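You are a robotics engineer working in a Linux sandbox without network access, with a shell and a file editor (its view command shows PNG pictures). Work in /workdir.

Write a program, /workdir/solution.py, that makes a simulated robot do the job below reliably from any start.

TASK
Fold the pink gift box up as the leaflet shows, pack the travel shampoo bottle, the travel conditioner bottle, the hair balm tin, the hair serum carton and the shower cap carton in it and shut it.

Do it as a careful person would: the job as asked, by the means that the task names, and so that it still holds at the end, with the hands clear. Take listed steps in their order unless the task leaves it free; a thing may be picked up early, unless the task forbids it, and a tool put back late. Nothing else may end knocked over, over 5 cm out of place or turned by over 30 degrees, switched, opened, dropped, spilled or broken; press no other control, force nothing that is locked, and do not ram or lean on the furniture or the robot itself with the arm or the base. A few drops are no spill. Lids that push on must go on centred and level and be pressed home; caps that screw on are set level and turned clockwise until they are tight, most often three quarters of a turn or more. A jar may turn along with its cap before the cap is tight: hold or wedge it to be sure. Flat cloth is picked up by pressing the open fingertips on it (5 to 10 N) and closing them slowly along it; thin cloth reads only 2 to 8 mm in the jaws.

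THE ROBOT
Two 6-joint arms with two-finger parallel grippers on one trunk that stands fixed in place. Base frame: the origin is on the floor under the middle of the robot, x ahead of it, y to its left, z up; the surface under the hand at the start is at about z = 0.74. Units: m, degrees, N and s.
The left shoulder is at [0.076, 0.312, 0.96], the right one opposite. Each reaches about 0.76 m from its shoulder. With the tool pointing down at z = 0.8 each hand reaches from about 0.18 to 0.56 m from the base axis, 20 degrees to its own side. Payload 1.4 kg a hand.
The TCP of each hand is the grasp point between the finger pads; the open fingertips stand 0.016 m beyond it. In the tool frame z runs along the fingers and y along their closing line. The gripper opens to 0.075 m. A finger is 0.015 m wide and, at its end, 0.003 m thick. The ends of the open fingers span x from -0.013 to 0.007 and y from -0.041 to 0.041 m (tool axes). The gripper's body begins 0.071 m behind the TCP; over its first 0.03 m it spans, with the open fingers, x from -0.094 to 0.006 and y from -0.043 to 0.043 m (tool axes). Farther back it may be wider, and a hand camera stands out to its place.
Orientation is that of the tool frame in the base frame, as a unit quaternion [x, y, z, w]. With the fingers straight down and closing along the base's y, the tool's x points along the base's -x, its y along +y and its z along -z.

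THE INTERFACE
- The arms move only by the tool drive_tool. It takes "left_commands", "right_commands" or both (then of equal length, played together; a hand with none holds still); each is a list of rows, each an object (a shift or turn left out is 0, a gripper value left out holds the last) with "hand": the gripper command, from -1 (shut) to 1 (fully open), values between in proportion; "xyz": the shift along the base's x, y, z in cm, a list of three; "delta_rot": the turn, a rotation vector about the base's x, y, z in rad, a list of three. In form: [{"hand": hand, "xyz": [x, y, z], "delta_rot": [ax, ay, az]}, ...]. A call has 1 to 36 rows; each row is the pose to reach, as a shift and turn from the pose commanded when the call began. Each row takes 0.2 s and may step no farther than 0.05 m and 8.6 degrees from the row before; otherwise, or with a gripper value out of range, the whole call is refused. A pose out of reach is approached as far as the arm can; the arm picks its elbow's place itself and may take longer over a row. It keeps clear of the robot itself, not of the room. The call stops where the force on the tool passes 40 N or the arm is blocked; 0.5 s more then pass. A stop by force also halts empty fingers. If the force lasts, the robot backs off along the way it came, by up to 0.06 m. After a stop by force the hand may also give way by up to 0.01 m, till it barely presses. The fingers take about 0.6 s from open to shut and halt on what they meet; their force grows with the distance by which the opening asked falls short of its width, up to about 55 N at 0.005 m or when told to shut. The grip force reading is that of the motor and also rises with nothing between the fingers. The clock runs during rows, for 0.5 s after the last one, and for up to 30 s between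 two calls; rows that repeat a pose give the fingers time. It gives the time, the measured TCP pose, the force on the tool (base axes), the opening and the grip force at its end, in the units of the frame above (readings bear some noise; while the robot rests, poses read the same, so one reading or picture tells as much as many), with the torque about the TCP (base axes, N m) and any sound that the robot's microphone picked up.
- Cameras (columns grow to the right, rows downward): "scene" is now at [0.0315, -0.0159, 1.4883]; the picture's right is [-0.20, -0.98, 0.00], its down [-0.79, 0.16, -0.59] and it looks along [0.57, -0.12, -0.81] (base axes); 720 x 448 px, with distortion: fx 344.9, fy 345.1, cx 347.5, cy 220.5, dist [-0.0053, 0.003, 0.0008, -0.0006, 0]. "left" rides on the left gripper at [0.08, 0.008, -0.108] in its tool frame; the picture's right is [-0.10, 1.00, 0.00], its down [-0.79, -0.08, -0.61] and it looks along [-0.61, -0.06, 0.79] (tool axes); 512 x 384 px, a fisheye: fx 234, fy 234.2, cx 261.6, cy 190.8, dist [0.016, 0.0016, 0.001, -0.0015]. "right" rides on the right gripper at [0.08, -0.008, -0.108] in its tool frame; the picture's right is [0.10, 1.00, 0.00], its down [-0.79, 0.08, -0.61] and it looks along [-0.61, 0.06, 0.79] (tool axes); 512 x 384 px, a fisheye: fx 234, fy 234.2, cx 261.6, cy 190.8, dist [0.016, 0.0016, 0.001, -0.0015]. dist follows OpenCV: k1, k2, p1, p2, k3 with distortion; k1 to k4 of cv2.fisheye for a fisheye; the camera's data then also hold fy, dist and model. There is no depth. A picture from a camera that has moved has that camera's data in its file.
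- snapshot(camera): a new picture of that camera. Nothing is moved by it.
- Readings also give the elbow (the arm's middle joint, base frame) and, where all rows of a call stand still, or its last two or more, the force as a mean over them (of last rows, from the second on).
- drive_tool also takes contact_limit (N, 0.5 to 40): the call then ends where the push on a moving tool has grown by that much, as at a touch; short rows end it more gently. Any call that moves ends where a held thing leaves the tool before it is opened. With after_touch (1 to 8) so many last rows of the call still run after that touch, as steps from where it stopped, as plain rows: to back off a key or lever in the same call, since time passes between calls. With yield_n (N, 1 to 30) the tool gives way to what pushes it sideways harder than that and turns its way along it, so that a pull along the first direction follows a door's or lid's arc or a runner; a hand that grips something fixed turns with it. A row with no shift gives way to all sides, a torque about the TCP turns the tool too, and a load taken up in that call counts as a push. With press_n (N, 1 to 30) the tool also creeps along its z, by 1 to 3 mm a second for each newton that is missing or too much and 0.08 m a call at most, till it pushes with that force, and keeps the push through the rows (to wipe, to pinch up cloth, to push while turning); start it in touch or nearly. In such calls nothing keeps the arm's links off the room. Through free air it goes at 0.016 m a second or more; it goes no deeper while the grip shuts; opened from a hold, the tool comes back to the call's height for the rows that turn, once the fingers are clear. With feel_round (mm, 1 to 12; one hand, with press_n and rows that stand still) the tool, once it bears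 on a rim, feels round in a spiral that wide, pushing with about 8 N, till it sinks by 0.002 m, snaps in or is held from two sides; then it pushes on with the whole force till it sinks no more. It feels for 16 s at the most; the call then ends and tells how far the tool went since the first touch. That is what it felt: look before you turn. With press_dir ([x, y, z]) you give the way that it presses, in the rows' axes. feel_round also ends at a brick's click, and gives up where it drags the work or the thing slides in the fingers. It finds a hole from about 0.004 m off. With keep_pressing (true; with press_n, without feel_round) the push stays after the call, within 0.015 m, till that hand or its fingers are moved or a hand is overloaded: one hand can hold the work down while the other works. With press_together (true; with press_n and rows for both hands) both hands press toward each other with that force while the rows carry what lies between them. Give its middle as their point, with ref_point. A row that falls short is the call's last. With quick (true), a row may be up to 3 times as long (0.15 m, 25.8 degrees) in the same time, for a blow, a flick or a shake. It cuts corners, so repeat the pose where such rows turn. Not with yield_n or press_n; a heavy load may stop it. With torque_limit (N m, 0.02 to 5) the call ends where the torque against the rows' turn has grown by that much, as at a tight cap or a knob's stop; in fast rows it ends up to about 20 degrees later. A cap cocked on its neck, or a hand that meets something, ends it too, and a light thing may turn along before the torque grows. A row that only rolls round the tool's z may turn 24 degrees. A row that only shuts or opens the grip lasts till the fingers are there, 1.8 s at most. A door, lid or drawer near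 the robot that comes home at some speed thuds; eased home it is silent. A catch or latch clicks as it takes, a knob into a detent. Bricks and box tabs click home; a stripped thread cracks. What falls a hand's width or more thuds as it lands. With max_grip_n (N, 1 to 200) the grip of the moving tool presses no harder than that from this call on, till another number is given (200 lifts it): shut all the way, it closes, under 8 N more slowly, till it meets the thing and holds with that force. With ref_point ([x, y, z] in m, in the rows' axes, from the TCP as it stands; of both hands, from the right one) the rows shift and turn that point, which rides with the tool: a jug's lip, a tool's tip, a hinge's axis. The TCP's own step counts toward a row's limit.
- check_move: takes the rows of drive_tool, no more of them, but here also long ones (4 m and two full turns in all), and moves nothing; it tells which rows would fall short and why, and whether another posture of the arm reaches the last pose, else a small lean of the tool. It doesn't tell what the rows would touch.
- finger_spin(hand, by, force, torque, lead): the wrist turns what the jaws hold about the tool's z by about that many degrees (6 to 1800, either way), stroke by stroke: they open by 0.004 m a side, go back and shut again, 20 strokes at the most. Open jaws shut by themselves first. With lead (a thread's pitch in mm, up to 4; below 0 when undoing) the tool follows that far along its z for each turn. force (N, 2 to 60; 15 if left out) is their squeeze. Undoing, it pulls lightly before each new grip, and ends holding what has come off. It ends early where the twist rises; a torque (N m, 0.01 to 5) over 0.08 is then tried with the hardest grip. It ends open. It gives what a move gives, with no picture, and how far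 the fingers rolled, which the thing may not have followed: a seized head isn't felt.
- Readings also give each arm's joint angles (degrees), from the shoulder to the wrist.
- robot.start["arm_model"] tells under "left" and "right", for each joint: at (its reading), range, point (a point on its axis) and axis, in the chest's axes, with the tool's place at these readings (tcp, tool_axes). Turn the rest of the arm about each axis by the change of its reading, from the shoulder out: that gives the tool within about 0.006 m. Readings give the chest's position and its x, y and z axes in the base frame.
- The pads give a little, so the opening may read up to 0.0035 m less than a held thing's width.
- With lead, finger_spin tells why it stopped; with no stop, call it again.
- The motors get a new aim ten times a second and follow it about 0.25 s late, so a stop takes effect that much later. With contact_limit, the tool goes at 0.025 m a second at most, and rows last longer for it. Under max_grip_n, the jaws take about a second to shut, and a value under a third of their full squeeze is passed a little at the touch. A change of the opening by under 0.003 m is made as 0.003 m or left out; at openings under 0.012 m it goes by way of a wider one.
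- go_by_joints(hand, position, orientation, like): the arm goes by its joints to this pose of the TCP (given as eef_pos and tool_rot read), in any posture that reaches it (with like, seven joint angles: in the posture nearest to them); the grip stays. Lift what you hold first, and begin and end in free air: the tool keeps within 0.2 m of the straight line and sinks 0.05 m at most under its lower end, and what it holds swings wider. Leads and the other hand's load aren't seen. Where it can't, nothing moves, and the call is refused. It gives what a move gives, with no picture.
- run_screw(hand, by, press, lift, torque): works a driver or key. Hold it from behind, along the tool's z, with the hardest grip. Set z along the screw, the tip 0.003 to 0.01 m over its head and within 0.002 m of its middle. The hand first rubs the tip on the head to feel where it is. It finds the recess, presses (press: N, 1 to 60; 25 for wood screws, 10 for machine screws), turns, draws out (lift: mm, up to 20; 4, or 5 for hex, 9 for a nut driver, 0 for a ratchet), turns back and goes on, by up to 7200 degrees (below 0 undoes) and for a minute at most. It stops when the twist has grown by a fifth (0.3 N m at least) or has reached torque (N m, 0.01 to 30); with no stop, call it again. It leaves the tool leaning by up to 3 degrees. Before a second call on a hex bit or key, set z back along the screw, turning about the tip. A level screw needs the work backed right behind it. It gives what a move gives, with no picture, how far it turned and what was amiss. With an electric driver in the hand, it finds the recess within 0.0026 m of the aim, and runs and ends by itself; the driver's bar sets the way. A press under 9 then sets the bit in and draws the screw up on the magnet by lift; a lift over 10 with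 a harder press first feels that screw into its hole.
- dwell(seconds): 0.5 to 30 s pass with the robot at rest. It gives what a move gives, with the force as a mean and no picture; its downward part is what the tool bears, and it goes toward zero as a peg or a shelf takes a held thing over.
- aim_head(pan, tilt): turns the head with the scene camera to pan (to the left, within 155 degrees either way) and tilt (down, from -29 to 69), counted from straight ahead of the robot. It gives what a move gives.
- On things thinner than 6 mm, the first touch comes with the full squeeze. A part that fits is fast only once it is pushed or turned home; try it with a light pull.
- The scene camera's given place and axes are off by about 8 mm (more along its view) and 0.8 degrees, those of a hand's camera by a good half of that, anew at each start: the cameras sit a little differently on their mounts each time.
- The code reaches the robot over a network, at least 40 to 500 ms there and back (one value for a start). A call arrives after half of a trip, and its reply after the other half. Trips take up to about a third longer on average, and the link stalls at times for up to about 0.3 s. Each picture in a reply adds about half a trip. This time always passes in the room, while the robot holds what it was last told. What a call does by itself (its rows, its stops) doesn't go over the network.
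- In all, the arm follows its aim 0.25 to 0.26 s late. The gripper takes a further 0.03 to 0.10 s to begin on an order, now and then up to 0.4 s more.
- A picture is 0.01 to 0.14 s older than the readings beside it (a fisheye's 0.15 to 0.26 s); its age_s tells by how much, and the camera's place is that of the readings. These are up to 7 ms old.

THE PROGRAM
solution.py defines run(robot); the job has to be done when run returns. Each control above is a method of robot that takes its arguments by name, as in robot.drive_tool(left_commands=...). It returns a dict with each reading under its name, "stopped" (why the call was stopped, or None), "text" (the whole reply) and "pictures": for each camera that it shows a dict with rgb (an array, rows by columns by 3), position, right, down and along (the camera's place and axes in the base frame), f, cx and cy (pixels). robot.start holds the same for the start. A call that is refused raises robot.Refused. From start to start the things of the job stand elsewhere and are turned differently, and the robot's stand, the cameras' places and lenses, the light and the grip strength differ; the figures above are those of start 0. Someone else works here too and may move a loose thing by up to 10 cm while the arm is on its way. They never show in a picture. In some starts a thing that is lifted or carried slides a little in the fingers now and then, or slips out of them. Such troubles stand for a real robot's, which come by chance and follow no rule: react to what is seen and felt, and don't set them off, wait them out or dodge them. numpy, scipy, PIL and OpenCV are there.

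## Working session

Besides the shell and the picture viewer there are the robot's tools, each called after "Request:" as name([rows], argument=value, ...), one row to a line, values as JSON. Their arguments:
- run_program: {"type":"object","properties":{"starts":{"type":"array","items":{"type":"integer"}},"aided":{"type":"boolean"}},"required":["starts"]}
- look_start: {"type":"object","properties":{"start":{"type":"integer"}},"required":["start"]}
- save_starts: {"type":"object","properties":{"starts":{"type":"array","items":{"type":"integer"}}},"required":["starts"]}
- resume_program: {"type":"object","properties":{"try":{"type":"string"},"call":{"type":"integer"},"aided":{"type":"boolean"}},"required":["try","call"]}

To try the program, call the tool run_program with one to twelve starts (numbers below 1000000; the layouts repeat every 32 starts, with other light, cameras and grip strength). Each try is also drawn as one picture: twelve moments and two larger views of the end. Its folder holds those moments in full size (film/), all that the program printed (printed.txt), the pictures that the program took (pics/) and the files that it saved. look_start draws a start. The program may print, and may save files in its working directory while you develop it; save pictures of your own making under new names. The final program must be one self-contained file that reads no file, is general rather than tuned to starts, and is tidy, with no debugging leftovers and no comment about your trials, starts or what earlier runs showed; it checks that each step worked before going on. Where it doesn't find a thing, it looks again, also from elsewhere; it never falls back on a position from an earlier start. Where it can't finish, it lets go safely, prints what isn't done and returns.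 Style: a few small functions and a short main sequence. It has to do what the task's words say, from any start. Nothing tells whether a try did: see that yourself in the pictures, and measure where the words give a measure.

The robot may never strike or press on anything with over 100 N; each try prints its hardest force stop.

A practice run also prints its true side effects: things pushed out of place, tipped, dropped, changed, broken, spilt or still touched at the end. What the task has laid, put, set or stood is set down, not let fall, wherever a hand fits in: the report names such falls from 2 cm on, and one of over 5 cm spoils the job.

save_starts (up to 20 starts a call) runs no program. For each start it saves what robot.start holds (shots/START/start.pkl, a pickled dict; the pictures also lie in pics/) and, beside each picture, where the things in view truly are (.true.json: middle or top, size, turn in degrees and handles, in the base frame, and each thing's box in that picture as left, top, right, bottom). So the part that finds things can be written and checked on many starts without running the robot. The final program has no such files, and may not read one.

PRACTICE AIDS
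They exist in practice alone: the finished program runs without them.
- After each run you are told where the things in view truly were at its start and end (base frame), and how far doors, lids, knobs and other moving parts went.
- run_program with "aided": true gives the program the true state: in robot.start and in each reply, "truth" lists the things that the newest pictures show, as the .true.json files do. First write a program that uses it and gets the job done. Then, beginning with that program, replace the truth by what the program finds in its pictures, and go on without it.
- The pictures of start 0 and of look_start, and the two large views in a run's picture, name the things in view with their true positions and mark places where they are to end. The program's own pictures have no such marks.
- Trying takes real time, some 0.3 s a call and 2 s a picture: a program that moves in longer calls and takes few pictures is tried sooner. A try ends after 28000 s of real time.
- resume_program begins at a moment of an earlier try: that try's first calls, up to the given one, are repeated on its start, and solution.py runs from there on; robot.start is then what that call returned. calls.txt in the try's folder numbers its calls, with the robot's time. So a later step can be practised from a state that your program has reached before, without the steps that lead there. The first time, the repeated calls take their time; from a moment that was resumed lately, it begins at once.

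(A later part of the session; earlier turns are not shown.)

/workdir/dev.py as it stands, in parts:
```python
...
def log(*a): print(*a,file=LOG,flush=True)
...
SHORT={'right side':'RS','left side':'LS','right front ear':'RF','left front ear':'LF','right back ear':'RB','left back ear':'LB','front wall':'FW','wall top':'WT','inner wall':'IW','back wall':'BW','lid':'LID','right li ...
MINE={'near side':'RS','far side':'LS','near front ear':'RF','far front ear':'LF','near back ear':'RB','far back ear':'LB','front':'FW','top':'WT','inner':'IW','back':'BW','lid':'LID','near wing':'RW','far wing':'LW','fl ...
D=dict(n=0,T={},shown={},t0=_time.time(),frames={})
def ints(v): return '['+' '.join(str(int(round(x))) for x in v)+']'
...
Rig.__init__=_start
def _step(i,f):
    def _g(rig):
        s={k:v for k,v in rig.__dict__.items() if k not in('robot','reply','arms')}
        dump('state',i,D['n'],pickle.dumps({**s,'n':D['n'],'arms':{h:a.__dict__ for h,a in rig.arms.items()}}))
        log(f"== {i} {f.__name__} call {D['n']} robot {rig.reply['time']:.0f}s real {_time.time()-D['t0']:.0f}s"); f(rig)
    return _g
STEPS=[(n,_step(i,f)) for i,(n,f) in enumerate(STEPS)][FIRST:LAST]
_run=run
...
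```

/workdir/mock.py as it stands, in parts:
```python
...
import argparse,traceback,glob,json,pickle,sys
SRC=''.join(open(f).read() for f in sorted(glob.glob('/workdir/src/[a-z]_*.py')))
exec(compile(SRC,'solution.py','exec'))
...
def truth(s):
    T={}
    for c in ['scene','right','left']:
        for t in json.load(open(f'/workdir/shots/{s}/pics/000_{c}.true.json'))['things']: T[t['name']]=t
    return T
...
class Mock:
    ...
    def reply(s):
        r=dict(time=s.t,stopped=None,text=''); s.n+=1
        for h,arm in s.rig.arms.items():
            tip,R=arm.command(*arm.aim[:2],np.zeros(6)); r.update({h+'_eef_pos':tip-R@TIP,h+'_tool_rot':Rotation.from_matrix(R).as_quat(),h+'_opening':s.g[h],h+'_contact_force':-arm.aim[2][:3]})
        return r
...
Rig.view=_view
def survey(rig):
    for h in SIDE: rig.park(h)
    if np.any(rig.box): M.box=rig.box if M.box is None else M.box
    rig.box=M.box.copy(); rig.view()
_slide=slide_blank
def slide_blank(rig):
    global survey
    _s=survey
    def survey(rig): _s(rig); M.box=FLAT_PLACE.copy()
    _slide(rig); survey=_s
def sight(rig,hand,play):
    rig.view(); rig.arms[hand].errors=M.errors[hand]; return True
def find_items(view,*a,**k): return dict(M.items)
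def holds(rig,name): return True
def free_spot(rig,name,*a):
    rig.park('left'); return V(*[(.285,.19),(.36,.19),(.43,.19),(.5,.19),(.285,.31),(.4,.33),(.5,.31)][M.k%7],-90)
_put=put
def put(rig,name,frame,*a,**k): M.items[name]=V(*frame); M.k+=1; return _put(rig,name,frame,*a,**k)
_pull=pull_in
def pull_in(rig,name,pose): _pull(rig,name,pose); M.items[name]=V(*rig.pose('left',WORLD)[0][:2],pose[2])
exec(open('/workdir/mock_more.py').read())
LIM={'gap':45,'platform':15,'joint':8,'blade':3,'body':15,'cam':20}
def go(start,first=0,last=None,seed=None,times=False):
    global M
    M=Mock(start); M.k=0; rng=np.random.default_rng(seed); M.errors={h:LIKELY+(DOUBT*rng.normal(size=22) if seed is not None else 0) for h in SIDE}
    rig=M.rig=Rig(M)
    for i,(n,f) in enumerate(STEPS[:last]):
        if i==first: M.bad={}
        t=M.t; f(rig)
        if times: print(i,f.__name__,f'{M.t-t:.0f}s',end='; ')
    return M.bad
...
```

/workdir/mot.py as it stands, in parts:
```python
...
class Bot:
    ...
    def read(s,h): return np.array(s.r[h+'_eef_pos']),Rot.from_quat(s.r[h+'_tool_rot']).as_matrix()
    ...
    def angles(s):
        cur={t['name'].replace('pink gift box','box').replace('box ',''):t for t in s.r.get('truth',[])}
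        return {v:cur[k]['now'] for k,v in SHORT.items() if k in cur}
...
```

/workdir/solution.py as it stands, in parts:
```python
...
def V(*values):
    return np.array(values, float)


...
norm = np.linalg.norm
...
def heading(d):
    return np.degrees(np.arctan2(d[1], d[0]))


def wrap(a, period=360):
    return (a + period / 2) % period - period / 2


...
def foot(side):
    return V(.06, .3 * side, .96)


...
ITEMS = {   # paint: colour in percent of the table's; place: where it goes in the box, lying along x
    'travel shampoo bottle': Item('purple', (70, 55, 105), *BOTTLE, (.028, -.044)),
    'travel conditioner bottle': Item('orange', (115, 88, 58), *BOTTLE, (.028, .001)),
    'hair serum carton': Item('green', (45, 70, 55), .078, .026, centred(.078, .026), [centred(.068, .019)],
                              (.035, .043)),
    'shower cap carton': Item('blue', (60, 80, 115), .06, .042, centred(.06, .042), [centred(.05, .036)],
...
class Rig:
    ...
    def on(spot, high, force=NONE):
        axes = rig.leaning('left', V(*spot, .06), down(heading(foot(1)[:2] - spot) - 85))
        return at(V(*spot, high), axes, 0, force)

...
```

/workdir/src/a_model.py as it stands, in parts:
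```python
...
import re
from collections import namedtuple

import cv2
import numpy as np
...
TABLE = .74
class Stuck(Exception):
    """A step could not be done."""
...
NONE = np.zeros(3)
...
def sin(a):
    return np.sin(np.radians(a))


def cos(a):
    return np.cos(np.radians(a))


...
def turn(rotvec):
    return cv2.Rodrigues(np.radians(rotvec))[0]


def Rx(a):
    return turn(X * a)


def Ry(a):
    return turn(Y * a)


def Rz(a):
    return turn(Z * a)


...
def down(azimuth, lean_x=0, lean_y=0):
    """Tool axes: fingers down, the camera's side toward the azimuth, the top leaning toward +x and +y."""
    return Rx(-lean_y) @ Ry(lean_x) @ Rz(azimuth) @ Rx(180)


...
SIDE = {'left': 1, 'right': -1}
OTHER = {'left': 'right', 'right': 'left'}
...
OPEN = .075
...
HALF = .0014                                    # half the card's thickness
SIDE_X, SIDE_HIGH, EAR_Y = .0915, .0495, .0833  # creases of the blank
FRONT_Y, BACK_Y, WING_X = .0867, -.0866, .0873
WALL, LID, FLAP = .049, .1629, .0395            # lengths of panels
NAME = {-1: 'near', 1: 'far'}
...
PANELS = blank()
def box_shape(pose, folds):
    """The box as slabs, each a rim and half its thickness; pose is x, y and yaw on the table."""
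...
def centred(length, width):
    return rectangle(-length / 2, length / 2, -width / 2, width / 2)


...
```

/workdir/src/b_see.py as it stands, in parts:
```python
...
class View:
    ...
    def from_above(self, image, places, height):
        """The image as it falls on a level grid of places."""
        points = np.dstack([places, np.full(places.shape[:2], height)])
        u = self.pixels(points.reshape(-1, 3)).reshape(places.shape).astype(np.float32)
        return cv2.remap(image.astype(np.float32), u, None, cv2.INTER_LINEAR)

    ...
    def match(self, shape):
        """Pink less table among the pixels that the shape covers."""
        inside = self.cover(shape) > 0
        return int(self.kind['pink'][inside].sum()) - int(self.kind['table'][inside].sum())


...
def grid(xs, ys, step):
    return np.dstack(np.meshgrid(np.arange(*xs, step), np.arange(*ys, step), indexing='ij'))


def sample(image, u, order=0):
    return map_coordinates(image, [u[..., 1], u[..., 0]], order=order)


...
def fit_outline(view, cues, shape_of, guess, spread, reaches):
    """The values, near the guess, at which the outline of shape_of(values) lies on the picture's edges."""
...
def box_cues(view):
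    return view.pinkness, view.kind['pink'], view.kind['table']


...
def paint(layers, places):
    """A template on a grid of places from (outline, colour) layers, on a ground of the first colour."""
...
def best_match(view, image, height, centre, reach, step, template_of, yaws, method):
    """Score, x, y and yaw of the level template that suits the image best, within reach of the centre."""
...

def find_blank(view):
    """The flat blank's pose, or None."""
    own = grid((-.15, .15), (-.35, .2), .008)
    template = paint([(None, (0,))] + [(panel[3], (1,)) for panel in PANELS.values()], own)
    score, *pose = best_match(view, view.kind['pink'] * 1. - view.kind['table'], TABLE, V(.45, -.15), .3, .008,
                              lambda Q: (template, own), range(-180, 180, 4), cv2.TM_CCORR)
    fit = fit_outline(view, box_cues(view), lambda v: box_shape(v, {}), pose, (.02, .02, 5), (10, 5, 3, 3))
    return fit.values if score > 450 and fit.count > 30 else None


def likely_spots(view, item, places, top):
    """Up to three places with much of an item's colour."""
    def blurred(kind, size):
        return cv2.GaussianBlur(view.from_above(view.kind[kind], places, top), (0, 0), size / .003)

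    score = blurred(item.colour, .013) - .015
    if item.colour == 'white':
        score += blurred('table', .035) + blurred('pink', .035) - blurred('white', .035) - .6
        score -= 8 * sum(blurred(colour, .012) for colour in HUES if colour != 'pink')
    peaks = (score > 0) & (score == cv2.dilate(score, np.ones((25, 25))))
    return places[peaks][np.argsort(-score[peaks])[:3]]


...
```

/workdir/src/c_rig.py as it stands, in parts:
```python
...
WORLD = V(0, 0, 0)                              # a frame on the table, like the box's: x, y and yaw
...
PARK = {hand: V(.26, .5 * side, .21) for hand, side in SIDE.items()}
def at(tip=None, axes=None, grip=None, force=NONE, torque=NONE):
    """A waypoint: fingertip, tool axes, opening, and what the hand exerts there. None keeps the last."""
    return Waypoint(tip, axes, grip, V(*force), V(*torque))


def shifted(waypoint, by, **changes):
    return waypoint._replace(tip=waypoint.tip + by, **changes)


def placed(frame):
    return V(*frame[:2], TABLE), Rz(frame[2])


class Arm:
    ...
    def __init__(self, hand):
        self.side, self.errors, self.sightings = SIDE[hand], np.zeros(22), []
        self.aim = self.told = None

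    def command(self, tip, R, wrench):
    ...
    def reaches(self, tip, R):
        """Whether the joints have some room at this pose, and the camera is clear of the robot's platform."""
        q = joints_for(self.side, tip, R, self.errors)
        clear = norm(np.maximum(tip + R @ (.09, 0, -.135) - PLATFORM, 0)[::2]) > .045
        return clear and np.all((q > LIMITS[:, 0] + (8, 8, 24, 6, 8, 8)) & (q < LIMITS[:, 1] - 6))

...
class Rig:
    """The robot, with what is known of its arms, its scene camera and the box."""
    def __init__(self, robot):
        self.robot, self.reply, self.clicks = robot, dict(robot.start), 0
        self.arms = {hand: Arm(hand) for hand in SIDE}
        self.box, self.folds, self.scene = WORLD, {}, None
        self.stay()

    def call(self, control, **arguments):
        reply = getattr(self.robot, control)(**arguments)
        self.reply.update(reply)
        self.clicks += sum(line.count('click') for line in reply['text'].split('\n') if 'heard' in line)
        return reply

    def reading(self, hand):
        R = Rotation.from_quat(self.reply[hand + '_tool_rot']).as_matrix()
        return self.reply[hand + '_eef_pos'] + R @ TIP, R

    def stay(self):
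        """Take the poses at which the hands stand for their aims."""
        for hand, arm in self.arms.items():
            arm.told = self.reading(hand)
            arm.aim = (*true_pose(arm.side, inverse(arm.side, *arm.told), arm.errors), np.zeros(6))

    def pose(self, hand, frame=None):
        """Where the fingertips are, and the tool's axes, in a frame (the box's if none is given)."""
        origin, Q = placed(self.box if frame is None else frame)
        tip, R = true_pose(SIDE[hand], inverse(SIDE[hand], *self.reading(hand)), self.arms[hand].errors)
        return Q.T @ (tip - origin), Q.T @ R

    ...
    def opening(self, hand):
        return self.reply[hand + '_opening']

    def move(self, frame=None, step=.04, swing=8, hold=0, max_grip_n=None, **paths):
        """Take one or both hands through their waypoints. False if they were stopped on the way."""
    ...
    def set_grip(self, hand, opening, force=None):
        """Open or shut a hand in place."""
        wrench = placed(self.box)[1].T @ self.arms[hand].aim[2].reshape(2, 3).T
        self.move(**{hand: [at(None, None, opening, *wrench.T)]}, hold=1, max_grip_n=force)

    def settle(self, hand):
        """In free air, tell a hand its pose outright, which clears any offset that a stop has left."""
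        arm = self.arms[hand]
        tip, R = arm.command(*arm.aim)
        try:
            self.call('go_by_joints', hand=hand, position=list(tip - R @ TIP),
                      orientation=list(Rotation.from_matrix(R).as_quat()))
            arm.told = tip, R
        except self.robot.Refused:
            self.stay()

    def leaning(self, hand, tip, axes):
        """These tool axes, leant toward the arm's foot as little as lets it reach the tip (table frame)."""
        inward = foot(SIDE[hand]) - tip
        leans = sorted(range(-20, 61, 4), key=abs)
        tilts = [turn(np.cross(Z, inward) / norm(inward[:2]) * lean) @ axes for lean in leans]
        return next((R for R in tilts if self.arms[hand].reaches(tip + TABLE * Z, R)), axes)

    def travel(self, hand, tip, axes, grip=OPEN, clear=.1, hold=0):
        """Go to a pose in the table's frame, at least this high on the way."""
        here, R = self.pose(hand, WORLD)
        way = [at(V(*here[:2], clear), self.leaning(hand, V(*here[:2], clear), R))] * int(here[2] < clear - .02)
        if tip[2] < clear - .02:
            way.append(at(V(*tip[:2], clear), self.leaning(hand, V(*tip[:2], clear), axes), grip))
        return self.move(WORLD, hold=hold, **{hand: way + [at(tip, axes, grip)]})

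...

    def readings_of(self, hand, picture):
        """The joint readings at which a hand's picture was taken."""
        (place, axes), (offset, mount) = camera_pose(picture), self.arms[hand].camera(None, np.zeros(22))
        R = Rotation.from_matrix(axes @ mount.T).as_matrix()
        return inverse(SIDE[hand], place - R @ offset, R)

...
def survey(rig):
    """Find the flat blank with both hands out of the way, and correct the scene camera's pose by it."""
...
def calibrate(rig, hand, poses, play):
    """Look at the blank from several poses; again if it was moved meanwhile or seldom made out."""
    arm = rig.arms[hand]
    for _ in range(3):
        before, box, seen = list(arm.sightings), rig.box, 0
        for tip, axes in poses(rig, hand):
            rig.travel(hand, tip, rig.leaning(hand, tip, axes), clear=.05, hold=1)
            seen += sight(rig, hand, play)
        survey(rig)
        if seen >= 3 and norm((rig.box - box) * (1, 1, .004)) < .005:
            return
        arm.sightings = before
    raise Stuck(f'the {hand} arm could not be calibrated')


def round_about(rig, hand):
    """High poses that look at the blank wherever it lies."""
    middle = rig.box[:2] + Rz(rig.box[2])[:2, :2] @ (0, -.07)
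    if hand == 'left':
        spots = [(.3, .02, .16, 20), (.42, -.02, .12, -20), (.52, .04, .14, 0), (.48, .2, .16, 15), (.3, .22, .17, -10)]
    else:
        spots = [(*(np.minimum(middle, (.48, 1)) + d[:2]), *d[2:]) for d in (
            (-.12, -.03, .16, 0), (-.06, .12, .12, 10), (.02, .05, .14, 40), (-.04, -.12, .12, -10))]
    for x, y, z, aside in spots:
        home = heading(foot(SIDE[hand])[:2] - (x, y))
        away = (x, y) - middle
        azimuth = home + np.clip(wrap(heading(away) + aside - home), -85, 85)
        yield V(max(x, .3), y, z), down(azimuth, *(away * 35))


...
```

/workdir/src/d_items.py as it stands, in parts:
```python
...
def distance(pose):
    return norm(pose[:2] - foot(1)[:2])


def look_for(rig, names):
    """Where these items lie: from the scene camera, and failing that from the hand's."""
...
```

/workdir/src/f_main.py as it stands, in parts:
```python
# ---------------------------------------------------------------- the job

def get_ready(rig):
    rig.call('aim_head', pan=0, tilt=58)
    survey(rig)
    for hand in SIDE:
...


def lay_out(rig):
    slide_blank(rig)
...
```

```bash
cd /workdir && sed -n '/def boxframe/,$p' runs/018_start0/solution.py | tail -n +3 | cut -c1-260 | head -40; cat runs/018_start0/log.txt | cut -c1-200 | head; python3 - <<'EOF'
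from mock import *
rs=[]
for s in range(32):
    T=truth(s)
    for n in ITEMS:
        if n in T:
            c=V(*T[n]['centre']); r=norm(c[:2]-foot(1)[:2]); rs.append((r,s,ITEMS[n].colour,*c[:2],abs(wrap(T[n]['yaw']-heading(c-foot(1)),180))))
rs.sort(reverse=True); print(len(rs),[sum(r[0]>k for r in rs) for k in(.5,.52,.55,.58,.6,.62,.65,.68)])
print('; '.join(f"{r:.3f} s{s} {c} ({x:.2f},{y:.2f}) {a:.0f}" for r,s,c,x,y,a in rs[:26]))
EOF
```

```text
        if 'right side' in s.T and 0: pass
V=lambda *a:np.array(a,float)
def drag(b,goal,yaw):
    spots={'left':V(-.04,.14,.003),'right':V(0,-.2,.003)}; R={'left':T(150,-10,30),'right':T(180,0,0)}
    b.move(**{h:[W(spots[h]+[0,0,.05],R[h],0),W(spots[h]+[0,0,.008])] for h in SIDE})
    N=8
    b.move(**{h:[W(spots[h],F=(0,0,-N))] for h in SIDE},step=.005); b.state('press')
    G=Rz(yaw); to={h:b.B.T@(V(*goal,TABLE)+G@spots[h]-b.o) for h in SIDE}; d={h:(to[h]-spots[h])/np.linalg.norm(to[h]-spots[h]) for h in SIDE}
    F={h:d[h]*.42*N+[0,0,-N] for h in SIDE}
    b.move(**{h:[W(spots[h],F=F[h]),W(to[h],F=F[h])] for h in SIDE},step=.012,hold=1); b.state('drag')
    b.move(**{h:[W(b.pose(h)[0],F=(0,0,-N/2)),W(b.pose(h)[0]+[0,0,.06])] for h in SIDE},step=.02); b.state('up')
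    b.boxframe(); log(b.o)
def side(b,s,h,o,R,y,hold,Rh):
    b.move(**{o:[W(hold+[0,0,.06],Rh,0)],h:[W(V(s*.155,y,.07),R,0)]})
    b.move(**{o:[W(hold+[0,0,.008])],h:[W(V(s*.155,y,.008))]})
    b.move(**{o:[W(hold,F=(0,0,-25))],h:[W(V(s*.155,y,0),F=(0,0,-3))]},step=.005); b.state('press')
    b.snap(h)
    b.move(**{h:[W(V(s*.144,y,0),F=(-s*7,0,-3))]},step=.005); b.state('touch')
    def arc(t,r,perp,along,dz=-.0014):
        c,n=np.cos(np.radians(t)),np.sin(np.radians(t))
        return W(V(s*(.0915+r*c+.003),y,.0014+r*n+dz),F=V(s*(-perp*n-along*c),0,perp*c-along*n))
    for t in [5,10,20,30,40,50]:
        b.move(**{h:[arc(t,.0495,min(2,t/10),5-3*t/50)]},step=.005); b.state(f'arc {t}')
    b.snap(h)
    for t in [75,90,100,108]:
        b.move(**{h:[arc(t,.035,2.8,0,0)]},step=.005); b.state(f'arc {t}')
    b.snap(h)
    b.move(**{h:[W(V(s*.11,y,.04)),W(V(s*.12,y,.1))]}); b.state('free')
    b.move(**{o:[W(hold+[0,0,.1])]}); b.state('up')
def run(robot):
    b=Bot(robot,CAL[0]); b.boxframe()
    robot.aim_head(pan=-10,tilt=55); b.snap('scene')
    drag(b,(.37,-.1),0)
    b.snap('scene')
    side(b,-1,'left','right',T(90,-5,20),.0,V(.02,-.11,.003),T(230,0,-15))
    b.snap('scene'); b.boxframe()
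    side(b,1,'right','left',T(180,0,-35),.0,V(-.02,.11,.003),T(150,0,15))
    b.snap('scene')
press | [0 0 2] 164.0   | l[-3  3  1] a1 F[-1 -2 -9] o0 r[0 1 0] a0 F[-1  1 -9] o0  
drag | [-82  38   2] 175.0   | l[12  2  1] a2 F[-5  0 -7] o0 r[3 0 0] a1 F[-3  3 -9] o0  
up | [-82  38   2] 176.0   | l[ 0  0 -3] a0 F[ 0 -1  0] o0 r[-2  0 -3] a0 F[1 1 0] o0  
[ 0.393 -0.115  0.74 ]
press | [0 0 1] 176.0   | l[-2  3  1] a1 F[ 2 -1 -7] o0 r[-3 -4 -1] a1 F[  0   0 -26] o0  
touch | [0 0 1] 175.0   | l[6 4 2] a2 F[ 6  0 -2] o0 r[-3 -4 -1] a1 F[  0   0 -26] o0  
arc 5 | [0 0 1] 175.0   | l[25 -6  7] a5 F[-2  2  1] o0 r[-3 -4 -1] a1 F[  0   1 -26] o0  
arc 10 | [0 0 1] 175.0   | l[28 -6  7] a6 F[-1  0  1] o0 r[-3 -4 -1] a1 F[  0   1 -26] o0  
arc 20 | [0 0 1] 175.0   | l[28 -6  7] a6 F[1 0 0] o0 r[-3 -4 -1] a1 F[  0  -1 -25] o0  
arc 30 | [0 0 1] 175.0   | l[25 -4  5] a5 F[ 3 -2  1] o0 r[-3 -4 -1] a1 F[ -2   0 -24] o0  
160 [np.int64(69), np.int64(58), np.int64(46), np.int64(34), np.int64(27), np.int64(22), np.int64(12), np.int64(4)]
0.721 s29 blue (0.74,0.05) 59; 0.695 s10 green (0.70,0.04) 71; 0.687 s12 green (0.67,-0.02) 10; 0.680 s21 green (0.70,0.06) 13; 0.680 s22 purple (0.70,0.08) 80; 0.678 s13 blue (0.71,0.11) 53; 0.670 s30 green (0.70,0.10) 85; 0.666 s7 green (0.68,0.06) 42; 0.660 s15 purple (0.67,0.04) 49; 0.660 s8 green (0.67,0.05) 56; 0.657 s1 green (0.62,-0.04) 27; 0.651 s2 green (0.62,-0.03) 20; 0.646 s25 white (0.65,0.04) 71; 0.646 s16 orange (0.70,0.22) 76; 0.643 s14 blue (0.64,0.03) 45; 0.642 s22 blue (0.69,0.19) 37; 0.642 s31 green (0.63,0.00) 42; 0.635 s27 blue (0.64,0.05) 23; 0.634 s13 green (0.59,-0.04) 3; 0.632 s26 green (0.60,-0.03) 38; 0.629 s29 purple (0.60,-0.02) 20; 0.623 s11 blue (0.67,0.17) 69; 0.619 s1 orange (0.66,0.14) 55; 0.612 s0 green (0.64,0.11)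 47; 0.609 s28 orange (0.67,0.24) 71; 0.608 s17 green (0.63,0.09) 28
```

```bash
cd /workdir && cat > tmp/x1.py <<'EOF'
def tbox():
    t=D['T']['box']; return V(*t['centre'][:2],t['yaw'])
def exp(rig):
    k=0
    for tag,axes,g,N,step in (('open-8',down(180,-8),OPEN,9,.01),('open0',down(180),OPEN,9,.01),('shut0',down(180),0,9,.01),('shut0 N4',down(180),0,4,.01),('shut0 N18',down(180),0,18,.01),('shut0 slow',down(180),0,9,.003),
        ('shut-20',down(180,-20),0,9,.01),('shut ly20',down(180,0,-20),0,9,.01),('g10',down(180),.01,9,.01),('open0 N18',down(180),OPEN,18,.01)):
        survey(rig); spot=V(-.04,-.07,2*HALF); d=V(0,-1,0)*(-1)**k; k+=1; o,Q=placed(rig.box)
        rig.travel('right',o+Q@spot+(.012-TABLE)*Z,Q@axes,g,clear=.07)
        rig.move(right=[at(spot,force=-3*Z),at(force=-N*Z)],step=.006); p0=rig.pose('right')[0]; b0=tbox()
        rig.move(right=[at(spot,force=N*(.42*d-Z)),at(spot+.05*d,force=N*(.42*d-Z))],step=step); p1=rig.pose('right')[0]; b1=tbox()
        log('EXP',tag,'hand',ints((p1-p0)*1000),'box',ints((b1-b0)[:2]@Q[:2,:2]*1000),b1[2]-b0[2],'F',-Q.T@rig.reply['right_contact_force'])
        rig.move(right=[at(p1,force=-N/2*Z),at(p1+.01*Z),at(p1+.06*Z)],step=.02)
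def exp2(rig):
    k=0
    for tag,lean,off,N in (('vert',0,0,4),('vert',0,0,8),('side40',40,-85,4),('side40',40,-85,8),('front30',30,0,4),('front30',30,0,8)):
        found=look_for(rig,[]); name=min((n for n in found if ITEMS[n].colour in('green','blue')),key=lambda n:distance(found[n]))
        if k>1 or distance(found[name])>.5: pass
        if tag=='vert' and distance(found[name])>.5: continue
        p=V(*found[name][:2],.02); d=(foot(1)-p)*(1,1,0); d/=norm(d); axes=turn(np.cross(Z,d)*lean)@down(heading(d)+off)
        rig.travel('left',p+.02*Z,axes,0); c0=V(*D['T'][name]['centre'])
        rig.move(WORLD,left=[at(p+.008*Z),at(p,force=-N*Z)],step=.01); p0=rig.pose('left',WORLD)[0]
        rig.move(WORLD,left=[at(p+.025*d,force=N*(.3*d-Z))],step=.008); p1=rig.pose('left',WORLD)[0]
        log('EXP',tag,N,name,'hand',ints((p1-p0)*1000),'item',ints((D['T'][name]['centre']-c0)*1000),D['T'][name]['tilt'])
        rig.move(WORLD,left=[at(p1,force=-N/2*Z),at(p1+.01*Z),at(p1+.06*Z)],step=.02)
STEPS=STEPS[:1]+[('x',exp),('y',exp2)]
EOF
./mk -x tmp/x1.py
```

```text
(no output)
```

Request:
run_program(starts=[5,3], aided=true)

```text
start 5: the program ran to its end; ended at 264 s after 138 calls; force stops 0; side effects: travel cap is still touched; picture: runs/064_start5/film.png
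truly, at the start (base frame, m): pink gift box middle [0.428, -0.12, 0.741], turned 155.0 degrees; travel shampoo bottle middle [0.525, 0.15, 0.75], turned 101.0 degrees; pink gift box inside top [0.427, -0.121, 0.743], turned 155.0 degrees; travel conditioner bottle middle [0.281, 0.181, 0.75], turned 168.0 degrees; hair balm tin middle [0.596, 0.313, 0.75], turned -132.0 degrees; hair serum carton middle [0.614, 0.111, 0.75], turned 29.0 degrees; shower cap carton middle [0.422, 0.267, 0.749], turned -170.0 degrees; pink gift box right side middle [0.323, -0.07, 0.741], turned to 0.0 degrees (shut 90.0, open 0.0); pink gift box right back ear middle [0.275, -0.17, 0.741], turned to 0.0 degrees (shut 90.0, open 0.0); pink gift box right front ear middle [0.371, 0.032, 0.741], turned to -0.0 degrees (shut 90.0, open 0.0); pink gift box back wall middle [0.38, -0.22, 0.741], turned to -0.0 degrees (shut 90.0, open 0.0); pink gift box front wall middle [0.475, -0.019, 0.741], turned to -0.0 degrees (shut 90.0, open 0.0); pink gift box wall top middle [0.487, 0.006, 0.741], turned to -0.0 degrees (shut 90.0, open 0.0); pink gift box inner wall middle [0.499, 0.031, 0.741], turned to -0.0 degrees (shut 90.0, open 0.0); pink gift box right lid wing middle [0.237, -0.273, 0.741], turned to 0.0 degrees (shut 90.0, open 0.0); pink gift box left side middle [0.532, -0.17, 0.741], turned to 0.0 degrees (shut 90.0, open 0.0)
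truly, at the end (base frame, m): pink gift box middle [0.453, -0.106, 0.741], turned 159.0 degrees; travel shampoo bottle middle [0.525, 0.15, 0.75], turned 101.0 degrees; pink gift box inside top [0.453, -0.107, 0.743], turned 159.0 degrees; travel conditioner bottle middle [0.281, 0.181, 0.75], turned 168.0 degrees; hair balm tin middle [0.596, 0.313, 0.75], turned -132.0 degrees; hair serum carton middle [0.614, 0.111, 0.75], turned 29.0 degrees; shower cap carton middle [0.352, 0.276, 0.749], turned -171.0 degrees; pink gift box back wall middle [0.413, -0.209, 0.742], turned to 0.0 degrees (shut 90.0, open 0.0); pink gift box right back ear middle [0.305, -0.167, 0.742], turned to 0.5 degrees (shut 90.0, open 0.0); pink gift box right side middle [0.345, -0.063, 0.742], turned to 0.5 degrees (shut 90.0, open 0.0); pink gift box left back ear middle [0.521, -0.251, 0.742], turned to 0.3 degrees (shut 90.0, open 0.0); pink gift box left side middle [0.562, -0.148, 0.742], turned to 0.4 degrees (shut 90.0, open 0.0); pink gift box lid middle [0.374, -0.308, 0.742], turned to -0.0 degrees (shut 90.0, open 0.0); pink gift box front wall middle [0.494, -0.002, 0.742], turned to 0.1 degrees (shut 90.0, open 0.0); pink gift box right lid wing middle [0.274, -0.272, 0.742], turned to 0.2 degrees (shut 90.0, open 0.0); pink gift box right front ear middle [0.386, 0.041, 0.742], turned to 0.2 degrees (shut 90.0, open 0.0)
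truly, parts that move: pink gift box right side turns from 90 (shut) to 0 (open) degrees: 0 at the start, 0 to 0.5 on the way, 0.5 at the end; pink gift box right back ear turns from 90 (shut) to 0 (open) degrees: 0 at the start, 0 to 0.5 on the way, 0.5 at the end; pink gift box right front ear turns from 90 (shut) to 0 (open) degrees: -0 at the start, -0 to 0.2 on the way, 0.2 at the end; pink gift box back wall turns from 90 (shut) to 0 (open) degrees: -0 at the start, -0 to 0.1 on the way, 0 at the end; pink gift box front wall turns from 90 (shut) to 0 (open) degrees: -0 at the start, -0 to 0.2 on the way, 0.1 at the end; pink gift box wall top turns from 90 (shut) to 0 (open) degrees: -0 at the start, -0 to -0 on the way, -0 at the end; pink gift box inner wall turns from 90 (shut) to 0 (open) degrees: -0 at the start, -0 to -0 on the way, -0 at the end; pink gift box right lid wing turns from 90 (shut) to 0 (open) degrees: 0 at the start, 0 to 0.2 on the way, 0.2 at the end

start 3: the program ran to its end; ended at 291 s after 126 calls; force stops 0; side effects: none; picture: runs/064_start3/film.png
truly, at the start (base frame, m): pink gift box middle [0.466, -0.191, 0.741], turned -169.0 degrees; travel shampoo bottle middle [0.433, 0.159, 0.75], turned -39.0 degrees; pink gift box inside top [0.467, -0.192, 0.743], turned -169.0 degrees; travel conditioner bottle middle [0.256, 0.093, 0.75], turned -95.0 degrees; hair balm tin middle [0.319, 0.217, 0.75], turned -7.0 degrees; hair serum carton middle [0.606, 0.055, 0.75], turned -70.0 degrees; shower cap carton middle [0.56, 0.261, 0.749], turned 174.0 degrees; pink gift box right front ear middle [0.331, -0.103, 0.741], turned to -0.0 degrees (shut 90.0, open 0.0); pink gift box right side middle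 [0.352, -0.213, 0.741], turned to 0.0 degrees (shut 90.0, open 0.0); pink gift box front wall middle [0.445, -0.082, 0.741], turned to -0.0 degrees (shut 90.0, open 0.0); pink gift box wall top middle [0.439, -0.054, 0.741], turned to -0.0 degrees (shut 90.0, open 0.0); pink gift box inner wall middle [0.434, -0.027, 0.741], turned to -0.0 degrees (shut 90.0, open 0.0); pink gift box right back ear middle [0.374, -0.322, 0.741], turned to 0.0 degrees (shut 90.0, open 0.0); pink gift box left front ear middle [0.558, -0.058, 0.741], turned to -0.0 degrees (shut 90.0, open 0.0); pink gift box back wall middle [0.488, -0.3, 0.741], turned to -0.0 degrees (shut 90.0, open 0.0); pink gift box left side middle [0.58, -0.168, 0.741], turned to 0.0 degrees (shut 90.0, open 0.0)
truly, at the end (base frame, m): pink gift box middle [0.449, -0.192, 0.741], turned -168.0 degrees; travel shampoo bottle middle [0.433, 0.159, 0.75], turned -39.0 degrees; pink gift box inside top [0.449, -0.194, 0.743], turned -168.0 degrees; travel conditioner bottle middle [0.256, 0.093, 0.75], turned -95.0 degrees; hair balm tin middle [0.319, 0.217, 0.75], turned -7.0 degrees; hair serum carton middle [0.606, 0.055, 0.75], turned -70.0 degrees; shower cap carton middle [0.505, 0.269, 0.749], turned 175.0 degrees; pink gift box back wall middle [0.472, -0.301, 0.742], turned to 0.0 degrees (shut 90.0, open 0.0); pink gift box right back ear middle [0.358, -0.324, 0.742], turned to 0.5 degrees (shut 90.0, open 0.0); pink gift box right side middle [0.335, -0.216, 0.742], turned to 0.3 degrees (shut 90.0, open 0.0); pink gift box lid middle [0.493, -0.405, 0.742], turned to -0.0 degrees (shut 90.0, open 0.0); pink gift box left back ear middle [0.585, -0.276, 0.742], turned to 0.3 degrees (shut 90.0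, open 0.0); pink gift box left side middle [0.562, -0.168, 0.742], turned to 0.4 degrees (shut 90.0, open 0.0); pink gift box right lid wing middle [0.39, -0.43, 0.742], turned to 0.5 degrees (shut 90.0, open 0.0); pink gift box front wall middle [0.426, -0.083, 0.742], turned to 0.0 degrees (shut 90.0, open 0.0); pink gift box right front ear middle [0.312, -0.106, 0.742], turned to -0.0 degrees (shut 90.0, open 0.0)
truly, parts that move: pink gift box right front ear turns from 90 (shut) to 0 (open) degrees: -0 at the start, -0 to -0 on the way, -0 at the end; pink gift box right side turns from 90 (shut) to 0 (open) degrees: 0 at the start, 0 to 0.3 on the way, 0.3 at the end; pink gift box front wall turns from 90 (shut) to 0 (open) degrees: -0 at the start, -0 to 0.1 on the way, 0 at the end; pink gift box wall top turns from 90 (shut) to 0 (open) degrees: -0 at the start, -0 to -0 on the way, -0 at the end; pink gift box inner wall turns from 90 (shut) to 0 (open) degrees: -0 at the start, -0 to -0 on the way, -0 at the end; pink gift box right back ear turns from 90 (shut) to 0 (open) degrees: 0 at the start, 0 to 0.5 on the way, 0.5 at the end; pink gift box left front ear turns from 90 (shut) to 0 (open) degrees: -0 at the start, -0 to -0 on the way, -0 at the end; pink gift box back wall turns from 90 (shut) to 0 (open) degrees: -0 at the start, -0 to 0.1 on the way, 0 at the end
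```

```bash
cd /workdir; grep -h "^==\|EXP\|CRASH" runs/064*/log.txt
```

```text
== 0 get_ready call 0 robot 0s real 0s
== 1 exp call 30 robot 64s real 137s
EXP open-8 hand [-2 -50 0] box [-3 -36] 1.0 F [ 0.5 -4.6 -9. ]
EXP open0 hand [2 49 1] box [-1 29] 0.0 F [-3.   4.6 -9.2]
EXP shut0 hand [-3 -48 0] box [-4 -36] 1.0 F [ 1.  -2.9 -3.7]
EXP shut0 N4 hand [2 46 0] box [1 26] -1.0 F [-1.6  2.8 -3.6]
EXP shut0 N18 hand [-3 -47 0] box [-3 -38] 1.0 F [  0.8  -7.2 -16.3]
EXP shut0 slow hand [1 48 0] box [1 38] -1.0 F [-0.9  3.2 -7.3]
EXP shut-20 hand [-1 -40 0] box [-2 -29] 2.0 F [ 0.4 -4.6 -9.4]
EXP shut ly20 hand [-2 51 1] box [0 44] -2.0 F [-1.3  3.5 -8.6]
EXP g10 hand [-1 -49 0] box [-2 -32] 1.0 F [-0.8 -4.2 -6. ]
EXP open0 N18 hand [0 53 1] box [1 41] -1.0 F [ -0.1   6.7 -15.3]
== 2 exp2 call 98 robot 216s real 465s
EXP side40 4 shower cap carton hand [-18 0 1] item [-15 3 0] 0
EXP side40 8 shower cap carton hand [-20 0 -1] item [-16 3 0] 0
EXP front30 4 shower cap carton hand [-15 1 1] item [-10 1 0] 0
EXP front30 8 shower cap carton hand [-17 1 0] item [-12 1 0] 0
== end robot 291s real 617s from 16:23:30
== 0 get_ready call 0 robot 0s real 0s
== 1 exp call 30 robot 52s real 121s
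EXP open-8 hand [4 -46 1] box [-2 -33] 1.0 F [-0.8 -4.8 -7.8]
EXP open0 hand [2 52 0] box [0 34] 0.0 F [ 1.   2.8 -6.3]
EXP shut0 hand [5 -41 0] box [2 -32] 2.0 F [ 1.  -4.6 -3.3]
EXP shut0 N4 hand [0 50 1] box [0 23] -1.0 F [ 1.4  1.2 -1.4]
EXP shut0 N18 hand [4 -46 0] box [1 -37] 2.0 F [ -0.9  -7.4 -16.1]
EXP shut0 slow hand [3 56 0] box [6 48] -1.0 F [-0.1  2.9 -6. ]
EXP shut-20 hand [6 -42 0] box [3 -31] 1.0 F [ 0.7 -2.8 -6.9]
EXP shut ly20 hand [4 54 0] box [7 46] -2.0 F [ 2.4  4.7 -9.7]
EXP g10 hand [4 -45 0] box [1 -33] 1.0 F [-0.6 -4.8 -8.1]
EXP open0 N18 hand [5 54 0] box [6 37] 0.0 F [  1.8   8.6 -17.1]
== 2 exp2 call 98 robot 182s real 407s
EXP vert 4 shower cap carton hand [-18 0 0] item [-12 1 0] 0
EXP vert 8 shower cap carton hand [-16 2 0] item [-12 1 0] 0
EXP side40 4 shower cap carton hand [-20 3 0] item [-16 3 0] 0
EXP side40 8 shower cap carton hand [-20 1 0] item [-15 1 0] 0
EXP front30 4 shower cap carton hand [-18 4 0] item [-14 1 0] 0
EXP front30 8 shower cap carton hand [0 0 0] item [1 0 0] 0
== end robot 264s real 576s from 16:23:30
```

```bash
cd /workdir && cat > tmp/ed.py <<'EOF'
def sub(f,a,b):
    f='/workdir/'+(f if '.' in f else __import__('glob').glob(f'/workdir/src/{f}_*.py')[0][9:]); s=open(f).read(); assert s.count(a)==1,(a,s.count(a)); open(f,'w').write(s.replace(a,b))
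def cut(f,a,z,b):
    "replace from a up to (not including) z; z=None: to the end"
    f='/workdir/'+(f if '.' in f else __import__('glob').glob(f'/workdir/src/{f}_*.py')[0][9:]); s=open(f).read(); assert s.count(a)==1,(a,s.count(a)); i=s.index(a); j=len(s) if z is None else s.index(z,i+1); open(f,'w').write(s[:i]+b+s[j:])
EOF
mv src/f_main.py src/h_main.py
python3 - <<'EOF'
from tmp.ed import *
cut('b','def find_blank','def likely_spots','''def search_box(view, folds, near, yaws):
    """Score and rough pose of the box, folded so far, within 0.3 m of a pose."""
    own = grid((-.17, .17), (-.37, .21), .008)
    eye = Rz(-near[2]) @ (view.place - (*near[:2], 0))
    shadows = [eye + (points - eye) * (eye[2] - TABLE) / (eye[2] - points[:, 2:])
               for points, _ in box_shape(NONE, folds)]
    template = paint([(None, (0,))] + [(points, (1,)) for points in shadows], own)
    score, *pose = best_match(view, view.kind['pink'] * 1. - view.kind['table'], TABLE, near[:2], .3, .008,
                              lambda Q: (template, own), near[2] + yaws, cv2.TM_CCORR)
    return score, V(*pose)


def find_blank(view):
    """The flat blank's pose, or None."""
    score, pose = search_box(view, {}, V(.45, -.15, 0), np.arange(-180, 180, 4))
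    fit = fit_outline(view, box_cues(view), lambda v: box_shape(v, {}), pose, (.02, .02, 5), (10, 5, 3, 3))
    return fit.values if score > 450 and fit.count > 30 else None


def measure_box(view, pose, folds, names):
    """The pose of the partly folded box and the angles of the named panels, starting from what is believed."""
    def shape(v):
        return box_shape(v[:3], {**folds, **dict(zip(names, v[3:]))})

    def merit(v):
        return view.match(shape(v)) - abs(v - believed) @ np.r_[600, 600, 1, [.3] * len(names)]

    def refined(v):
        for i in range(3, len(v)):
            v = max([v] + [np.r_[v[:i], angle, v[i + 1:]] for angle in range(0, 130, 12)], key=merit)
        return fit_outline(view, box_cues(view), shape, v, (.01, .01, 3) + (8,) * len(names), (6, 4, 2, 2)).values

    believed = np.r_[pose, [folds.get(name, 0) for name in names]]
    elsewhere = np.r_[search_box(view, folds, pose, np.arange(-40, 41, 4))[1], believed[3:]]
    best = max(refined(believed), refined(elsewhere), key=merit)
    return best[:3], dict(zip(names, best[3:]))


''')
cut('c','    def travel(','    def readings_of','''    def travel(self, hand, to, frame=None, clear=.1, hold=0):
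        """Go to a waypoint, at least this high on the way."""
        origin, Q = placed(self.box if frame is None else frame)
        here, R = self.pose(hand, WORLD)
        tip, axes = origin - TABLE * Z + Q @ to.tip, Q @ to.axes
        way = [at(V(*p[:2], clear), self.leaning(hand, V(*p[:2], clear), M), grip)
               for p, M, grip in ((here, R, None), (tip, axes, to.grip)) if p[2] < clear - .02]
        return self.move(WORLD, hold=hold, **{hand: way + [at(tip, axes, to.grip)]})

    def withdraw(self, hand, by=.06 * Z, grip=None):
        """Stop pushing and move off from wherever the fingertips have got to."""
        here, R = self.pose(hand)
        self.move(step=.02, **{hand: [at(here, R, grip), at(here + by / 5), at(here + by)]})

    def park(self, hand, clear=.1):
        """Take a hand out of the way and out of the scene camera's view of the table."""
        if norm(self.pose(hand, WORLD)[0] - PARK[hand]) > .04:
            axes = self.leaning(hand, PARK[hand], down(180 + 30 * SIDE[hand]))
            self.travel(hand, at(PARK[hand], axes, OPEN), WORLD, clear)
            if self.arms[hand].upset:
                self.settle(hand)

''')
sub('c','''        self.aim = self.told = None
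''','''        self.aim, self.told, self.upset = None, None, True
''')
sub('c','''            arm.told = self.reading(hand)
''','''            arm.told, arm.upset = self.reading(hand), True
''')
sub('c','''            arm.told = tip, R
''','''            arm.told, arm.upset = (tip, R), False
''')
sub('c','self.box, self.folds, self.scene = WORLD, {}, None','self.box, self.folds, self.scene, self.held = WORLD, {}, None, None')
sub('c','rig.travel(hand, tip, rig.leaning(hand, tip, axes), clear=.05, hold=1)','rig.travel(hand, at(tip, rig.leaning(hand, tip, axes), OPEN), WORLD, clear=.05, hold=1)')
sub('c','''def round_about(''','''def recentre(rig):
    """A shift that both arms share is mostly the scene camera's own: take it out of everything."""
    shift = .6 * np.mean([arm.errors[9:12] for arm in rig.arms.values()], 0) * (1, 1, 0) / 1000
    rig.box, rig.scene = rig.box - shift, (rig.scene[0] - shift, rig.scene[1])
    for arm in rig.arms.values():
        arm.errors[9:12] -= 1000 * shift
        arm.aim = (arm.aim[0] - shift, *arm.aim[1:])
        arm.sightings = [(q, place - shift * (q is not None), *rest) for q, place, *rest in arm.sightings]


def round_about(''')
EOF
cat > src/d_items.py <<'EOF'


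# ---------------------------------------------------------------- handling the items (left hand)

GRASP_HIGH, CARRY_HIGH, ITEM_GRIP = .009, .078, 25
TABLE_TOP = grid((.15, .85), (-.2, .55), .004)


def in_the_way(name, pose):
    corners = V(*centred(ITEMS[name].length, ITEMS[name].width)) @ Rz(pose[2])[:2, :2].T + pose[:2]
    return any(x < .63 and y < .13 for x, y in corners)


def distance(places):
    return norm(places[..., :2] - foot(1)[:2], axis=-1)


def look_for(rig, names):
    """Where the items lie, and the table's bare places: from the scene camera, and if need be from the hand's."""
    rig.park('left')
    view = rig.view()
    found = find_items(view)
    bare = cv2.medianBlur(np.uint8(view.from_above(view.kind['table'], TABLE_TOP, TABLE + .01) > .5), 3)
    for x, y in ((.35, .28), (.5, .25), (.5, .05), (.33, .05)):
        if any(name not in found for name in names):
            tip = V(x, y, .17)
            axes = rig.leaning('left', tip, down(heading(foot(1) - tip)))
            rig.travel('left', at(tip, axes, OPEN), WORLD, hold=1)
            found = {**find_items(rig.view('left')), **found}
    return found, bare


def free_spot(name, bare):
    """A clear place on the table for an item, out of the box's way and in easy reach."""
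    item, (x, y) = ITEMS[name], np.moveaxis(TABLE_TOP, 2, 0)
    for margins in ((.06, .035), (.04, .02), (.025, .01)):
        clear = cv2.erode(bare, np.ones(np.int32((V(item.width, item.length) + margins) / .004)), borderValue=0)
        good = (clear > 0) & (x > .3) & (x < .53) & (y > .145 + item.length / 2) & (y < .4)
        if good.any():
            return V(*TABLE_TOP[good][(y + x / 2)[good].argmin()], -90)
    raise Stuck(f'there is no room to lay the {name} aside')


def drag_goal(name, pose, bare):
    """The place in easy reach to which an item can be slid by the shortest and clearest way."""
    own = norm(TABLE_TOP - pose[:2], axis=2) < ITEMS[name].length / 2 + .02
    room = cv2.distanceTransform(bare | own, cv2.DIST_L2, 3) * .004
    x, y = np.moveaxis(TABLE_TOP, 2, 0)
    goals = TABLE_TOP[(distance(TABLE_TOP) < .5) & (x > .34) & (y > 0) & (y < .33)]
    tight = np.maximum(.06 - sample(room, (np.linspace(pose[:2], goals, 12) - TABLE_TOP[0, 0])[..., ::-1] / .004), 0)
    return goals[(norm(goals - pose[:2], axis=1) + 4 * tight.mean(0) + 4 * tight[-1]).argmin()]


def grasp_axes(rig, name, pose):
    """Tool axes that take an item across its width, or None if it lies out of their reach."""
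    tip, home = V(*pose[:2], TABLE + GRASP_HIGH), heading(foot(1)[:2] - pose[:2])
    along = home + (0 if ITEMS[name].colour == 'white' else wrap(pose[2] - home, 180))
    for lean, azimuth in itertools.product((0, 8, 16), (along, along - np.sign(along - home) * 180)):
        R = Rz(azimuth) @ down(0, lean)
        if all(rig.arms['left'].reaches(tip + up * Z, R) for up in (0, CARRY_HIGH - GRASP_HIGH)):
            return R
    return None


def reaching(rig, spot, high, force=NONE):
    """The shut left hand over a spot, its camera to one side so that it can lean far."""
    axes = rig.leaning('left', V(*spot, .045), down(heading(foot(1)[:2] - spot) - 85))
    return at(V(*spot, high), axes, 0, force)


def slide_item(rig, name, pose, goal):
    """Slide an item toward the goal with the fingertips on its top. They creep, so they start at its far edge."""
    item, way = ITEMS[name], (goal - pose[:2]) / norm(goal - pose[:2])
    along, across = abs(Rz(-pose[2])[:2, :2] @ way) + 1e-6
    half = min(item.length / along * (.7 if len(item.labels) > 1 else 1), item.width / across, item.length) / 2
    behind = min((item.width / 2 if item.colour == 'white' else half) - .008, .722 - distance(pose))
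    stroke = min(max(3.5 * (behind + half - .012), .03), 1.15 * norm(goal - pose[:2]))
    start = pose[:2] - behind * way
    rig.move(WORLD, step=.015, left=[reaching(rig, start, .04), reaching(rig, start, .028),
                                     reaching(rig, start, .02, -4 * Z)])
    rig.move(WORLD, step=.01, left=[reaching(rig, start + d * way, .02, (*1.5 * way, -4))
                                    for d in np.linspace(0, stroke, 4)])
    rig.withdraw('left', .04 * Z)
    return pose + (*.85 * stroke * way, 0)


def holds(rig, name):
    return -.006 < rig.opening('left') - ITEMS[name].width < .004


def pick(rig, name, pose, bare):
    """Take an item and lift it. Gives how far the tool leans toward its camera, or None without the item."""
    goal = drag_goal(name, pose, bare)
    for _ in range(8):
        axes = grasp_axes(rig, name, pose)
        near = foot(1)[:2] + (pose[:2] - foot(1)[:2]) * min(1, .66 / distance(pose))
        over = reaching(rig, near, CARRY_HIGH) if axes is None else at(V(*pose[:2], CARRY_HIGH), axes, OPEN)
        rig.travel('left', over, WORLD, CARRY_HIGH, hold=1)
        last, pose = pose, find_items(rig.view('left'), pose[:2], .14).get(name)
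        if pose is None:
            return None
        if norm(pose[:2] - last[:2]) < .025:
            if axes is not None:
                return grasp(rig, name, pose, Rz(wrap(pose[2] - last[2], 180) * (ITEMS[name].colour != 'white')) @ axes)
            pose = slide_item(rig, name, pose, goal)
    return None


def grasp(rig, name, pose, axes):
    grip = min(ITEMS[name].width + .024, OPEN)
    rig.move(WORLD, left=[at(V(*pose[:2], high), axes, grip) for high in (.05, .03, GRASP_HIGH)], step=.02)
    rig.set_grip('left', 0, ITEM_GRIP)
    if holds(rig, name) and rig.move(WORLD, left=[at(V(*pose[:2], CARRY_HIGH))], step=.025, max_grip_n=ITEM_GRIP):
        if holds(rig, name):
            return -np.degrees(np.arcsin(axes[2, 0]))
    let_go(rig, name)
    return None


def let_go(rig, name, margin=.02):
    rig.set_grip('left', max(ITEMS[name].width, rig.opening('left')) + margin, 200)
    here = rig.pose('left', WORLD)[0]
    rig.move(WORLD, left=[at(V(*here[:2], max(here[2], CARRY_HIGH)))], step=.025)


def put(rig, name, frame, lean, floor=0, margin=.02):
    """Set the held item down along the frame's x, at its origin. False if it was lost on the way."""
    axes = down(180, -lean)
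    for high, step in ((CARRY_HIGH + floor, .035), (floor + GRASP_HIGH, .015)):
        carried = rig.move(frame, left=[at(high * Z, axes)], step=step, max_grip_n=ITEM_GRIP) and holds(rig, name)
        if not carried:
            break
    let_go(rig, name, margin)
    return carried


def make_room(rig):
    """Lay aside the items that lie where the box will be folded."""
    for _ in range(10):
        found, bare = look_for(rig, ITEMS)
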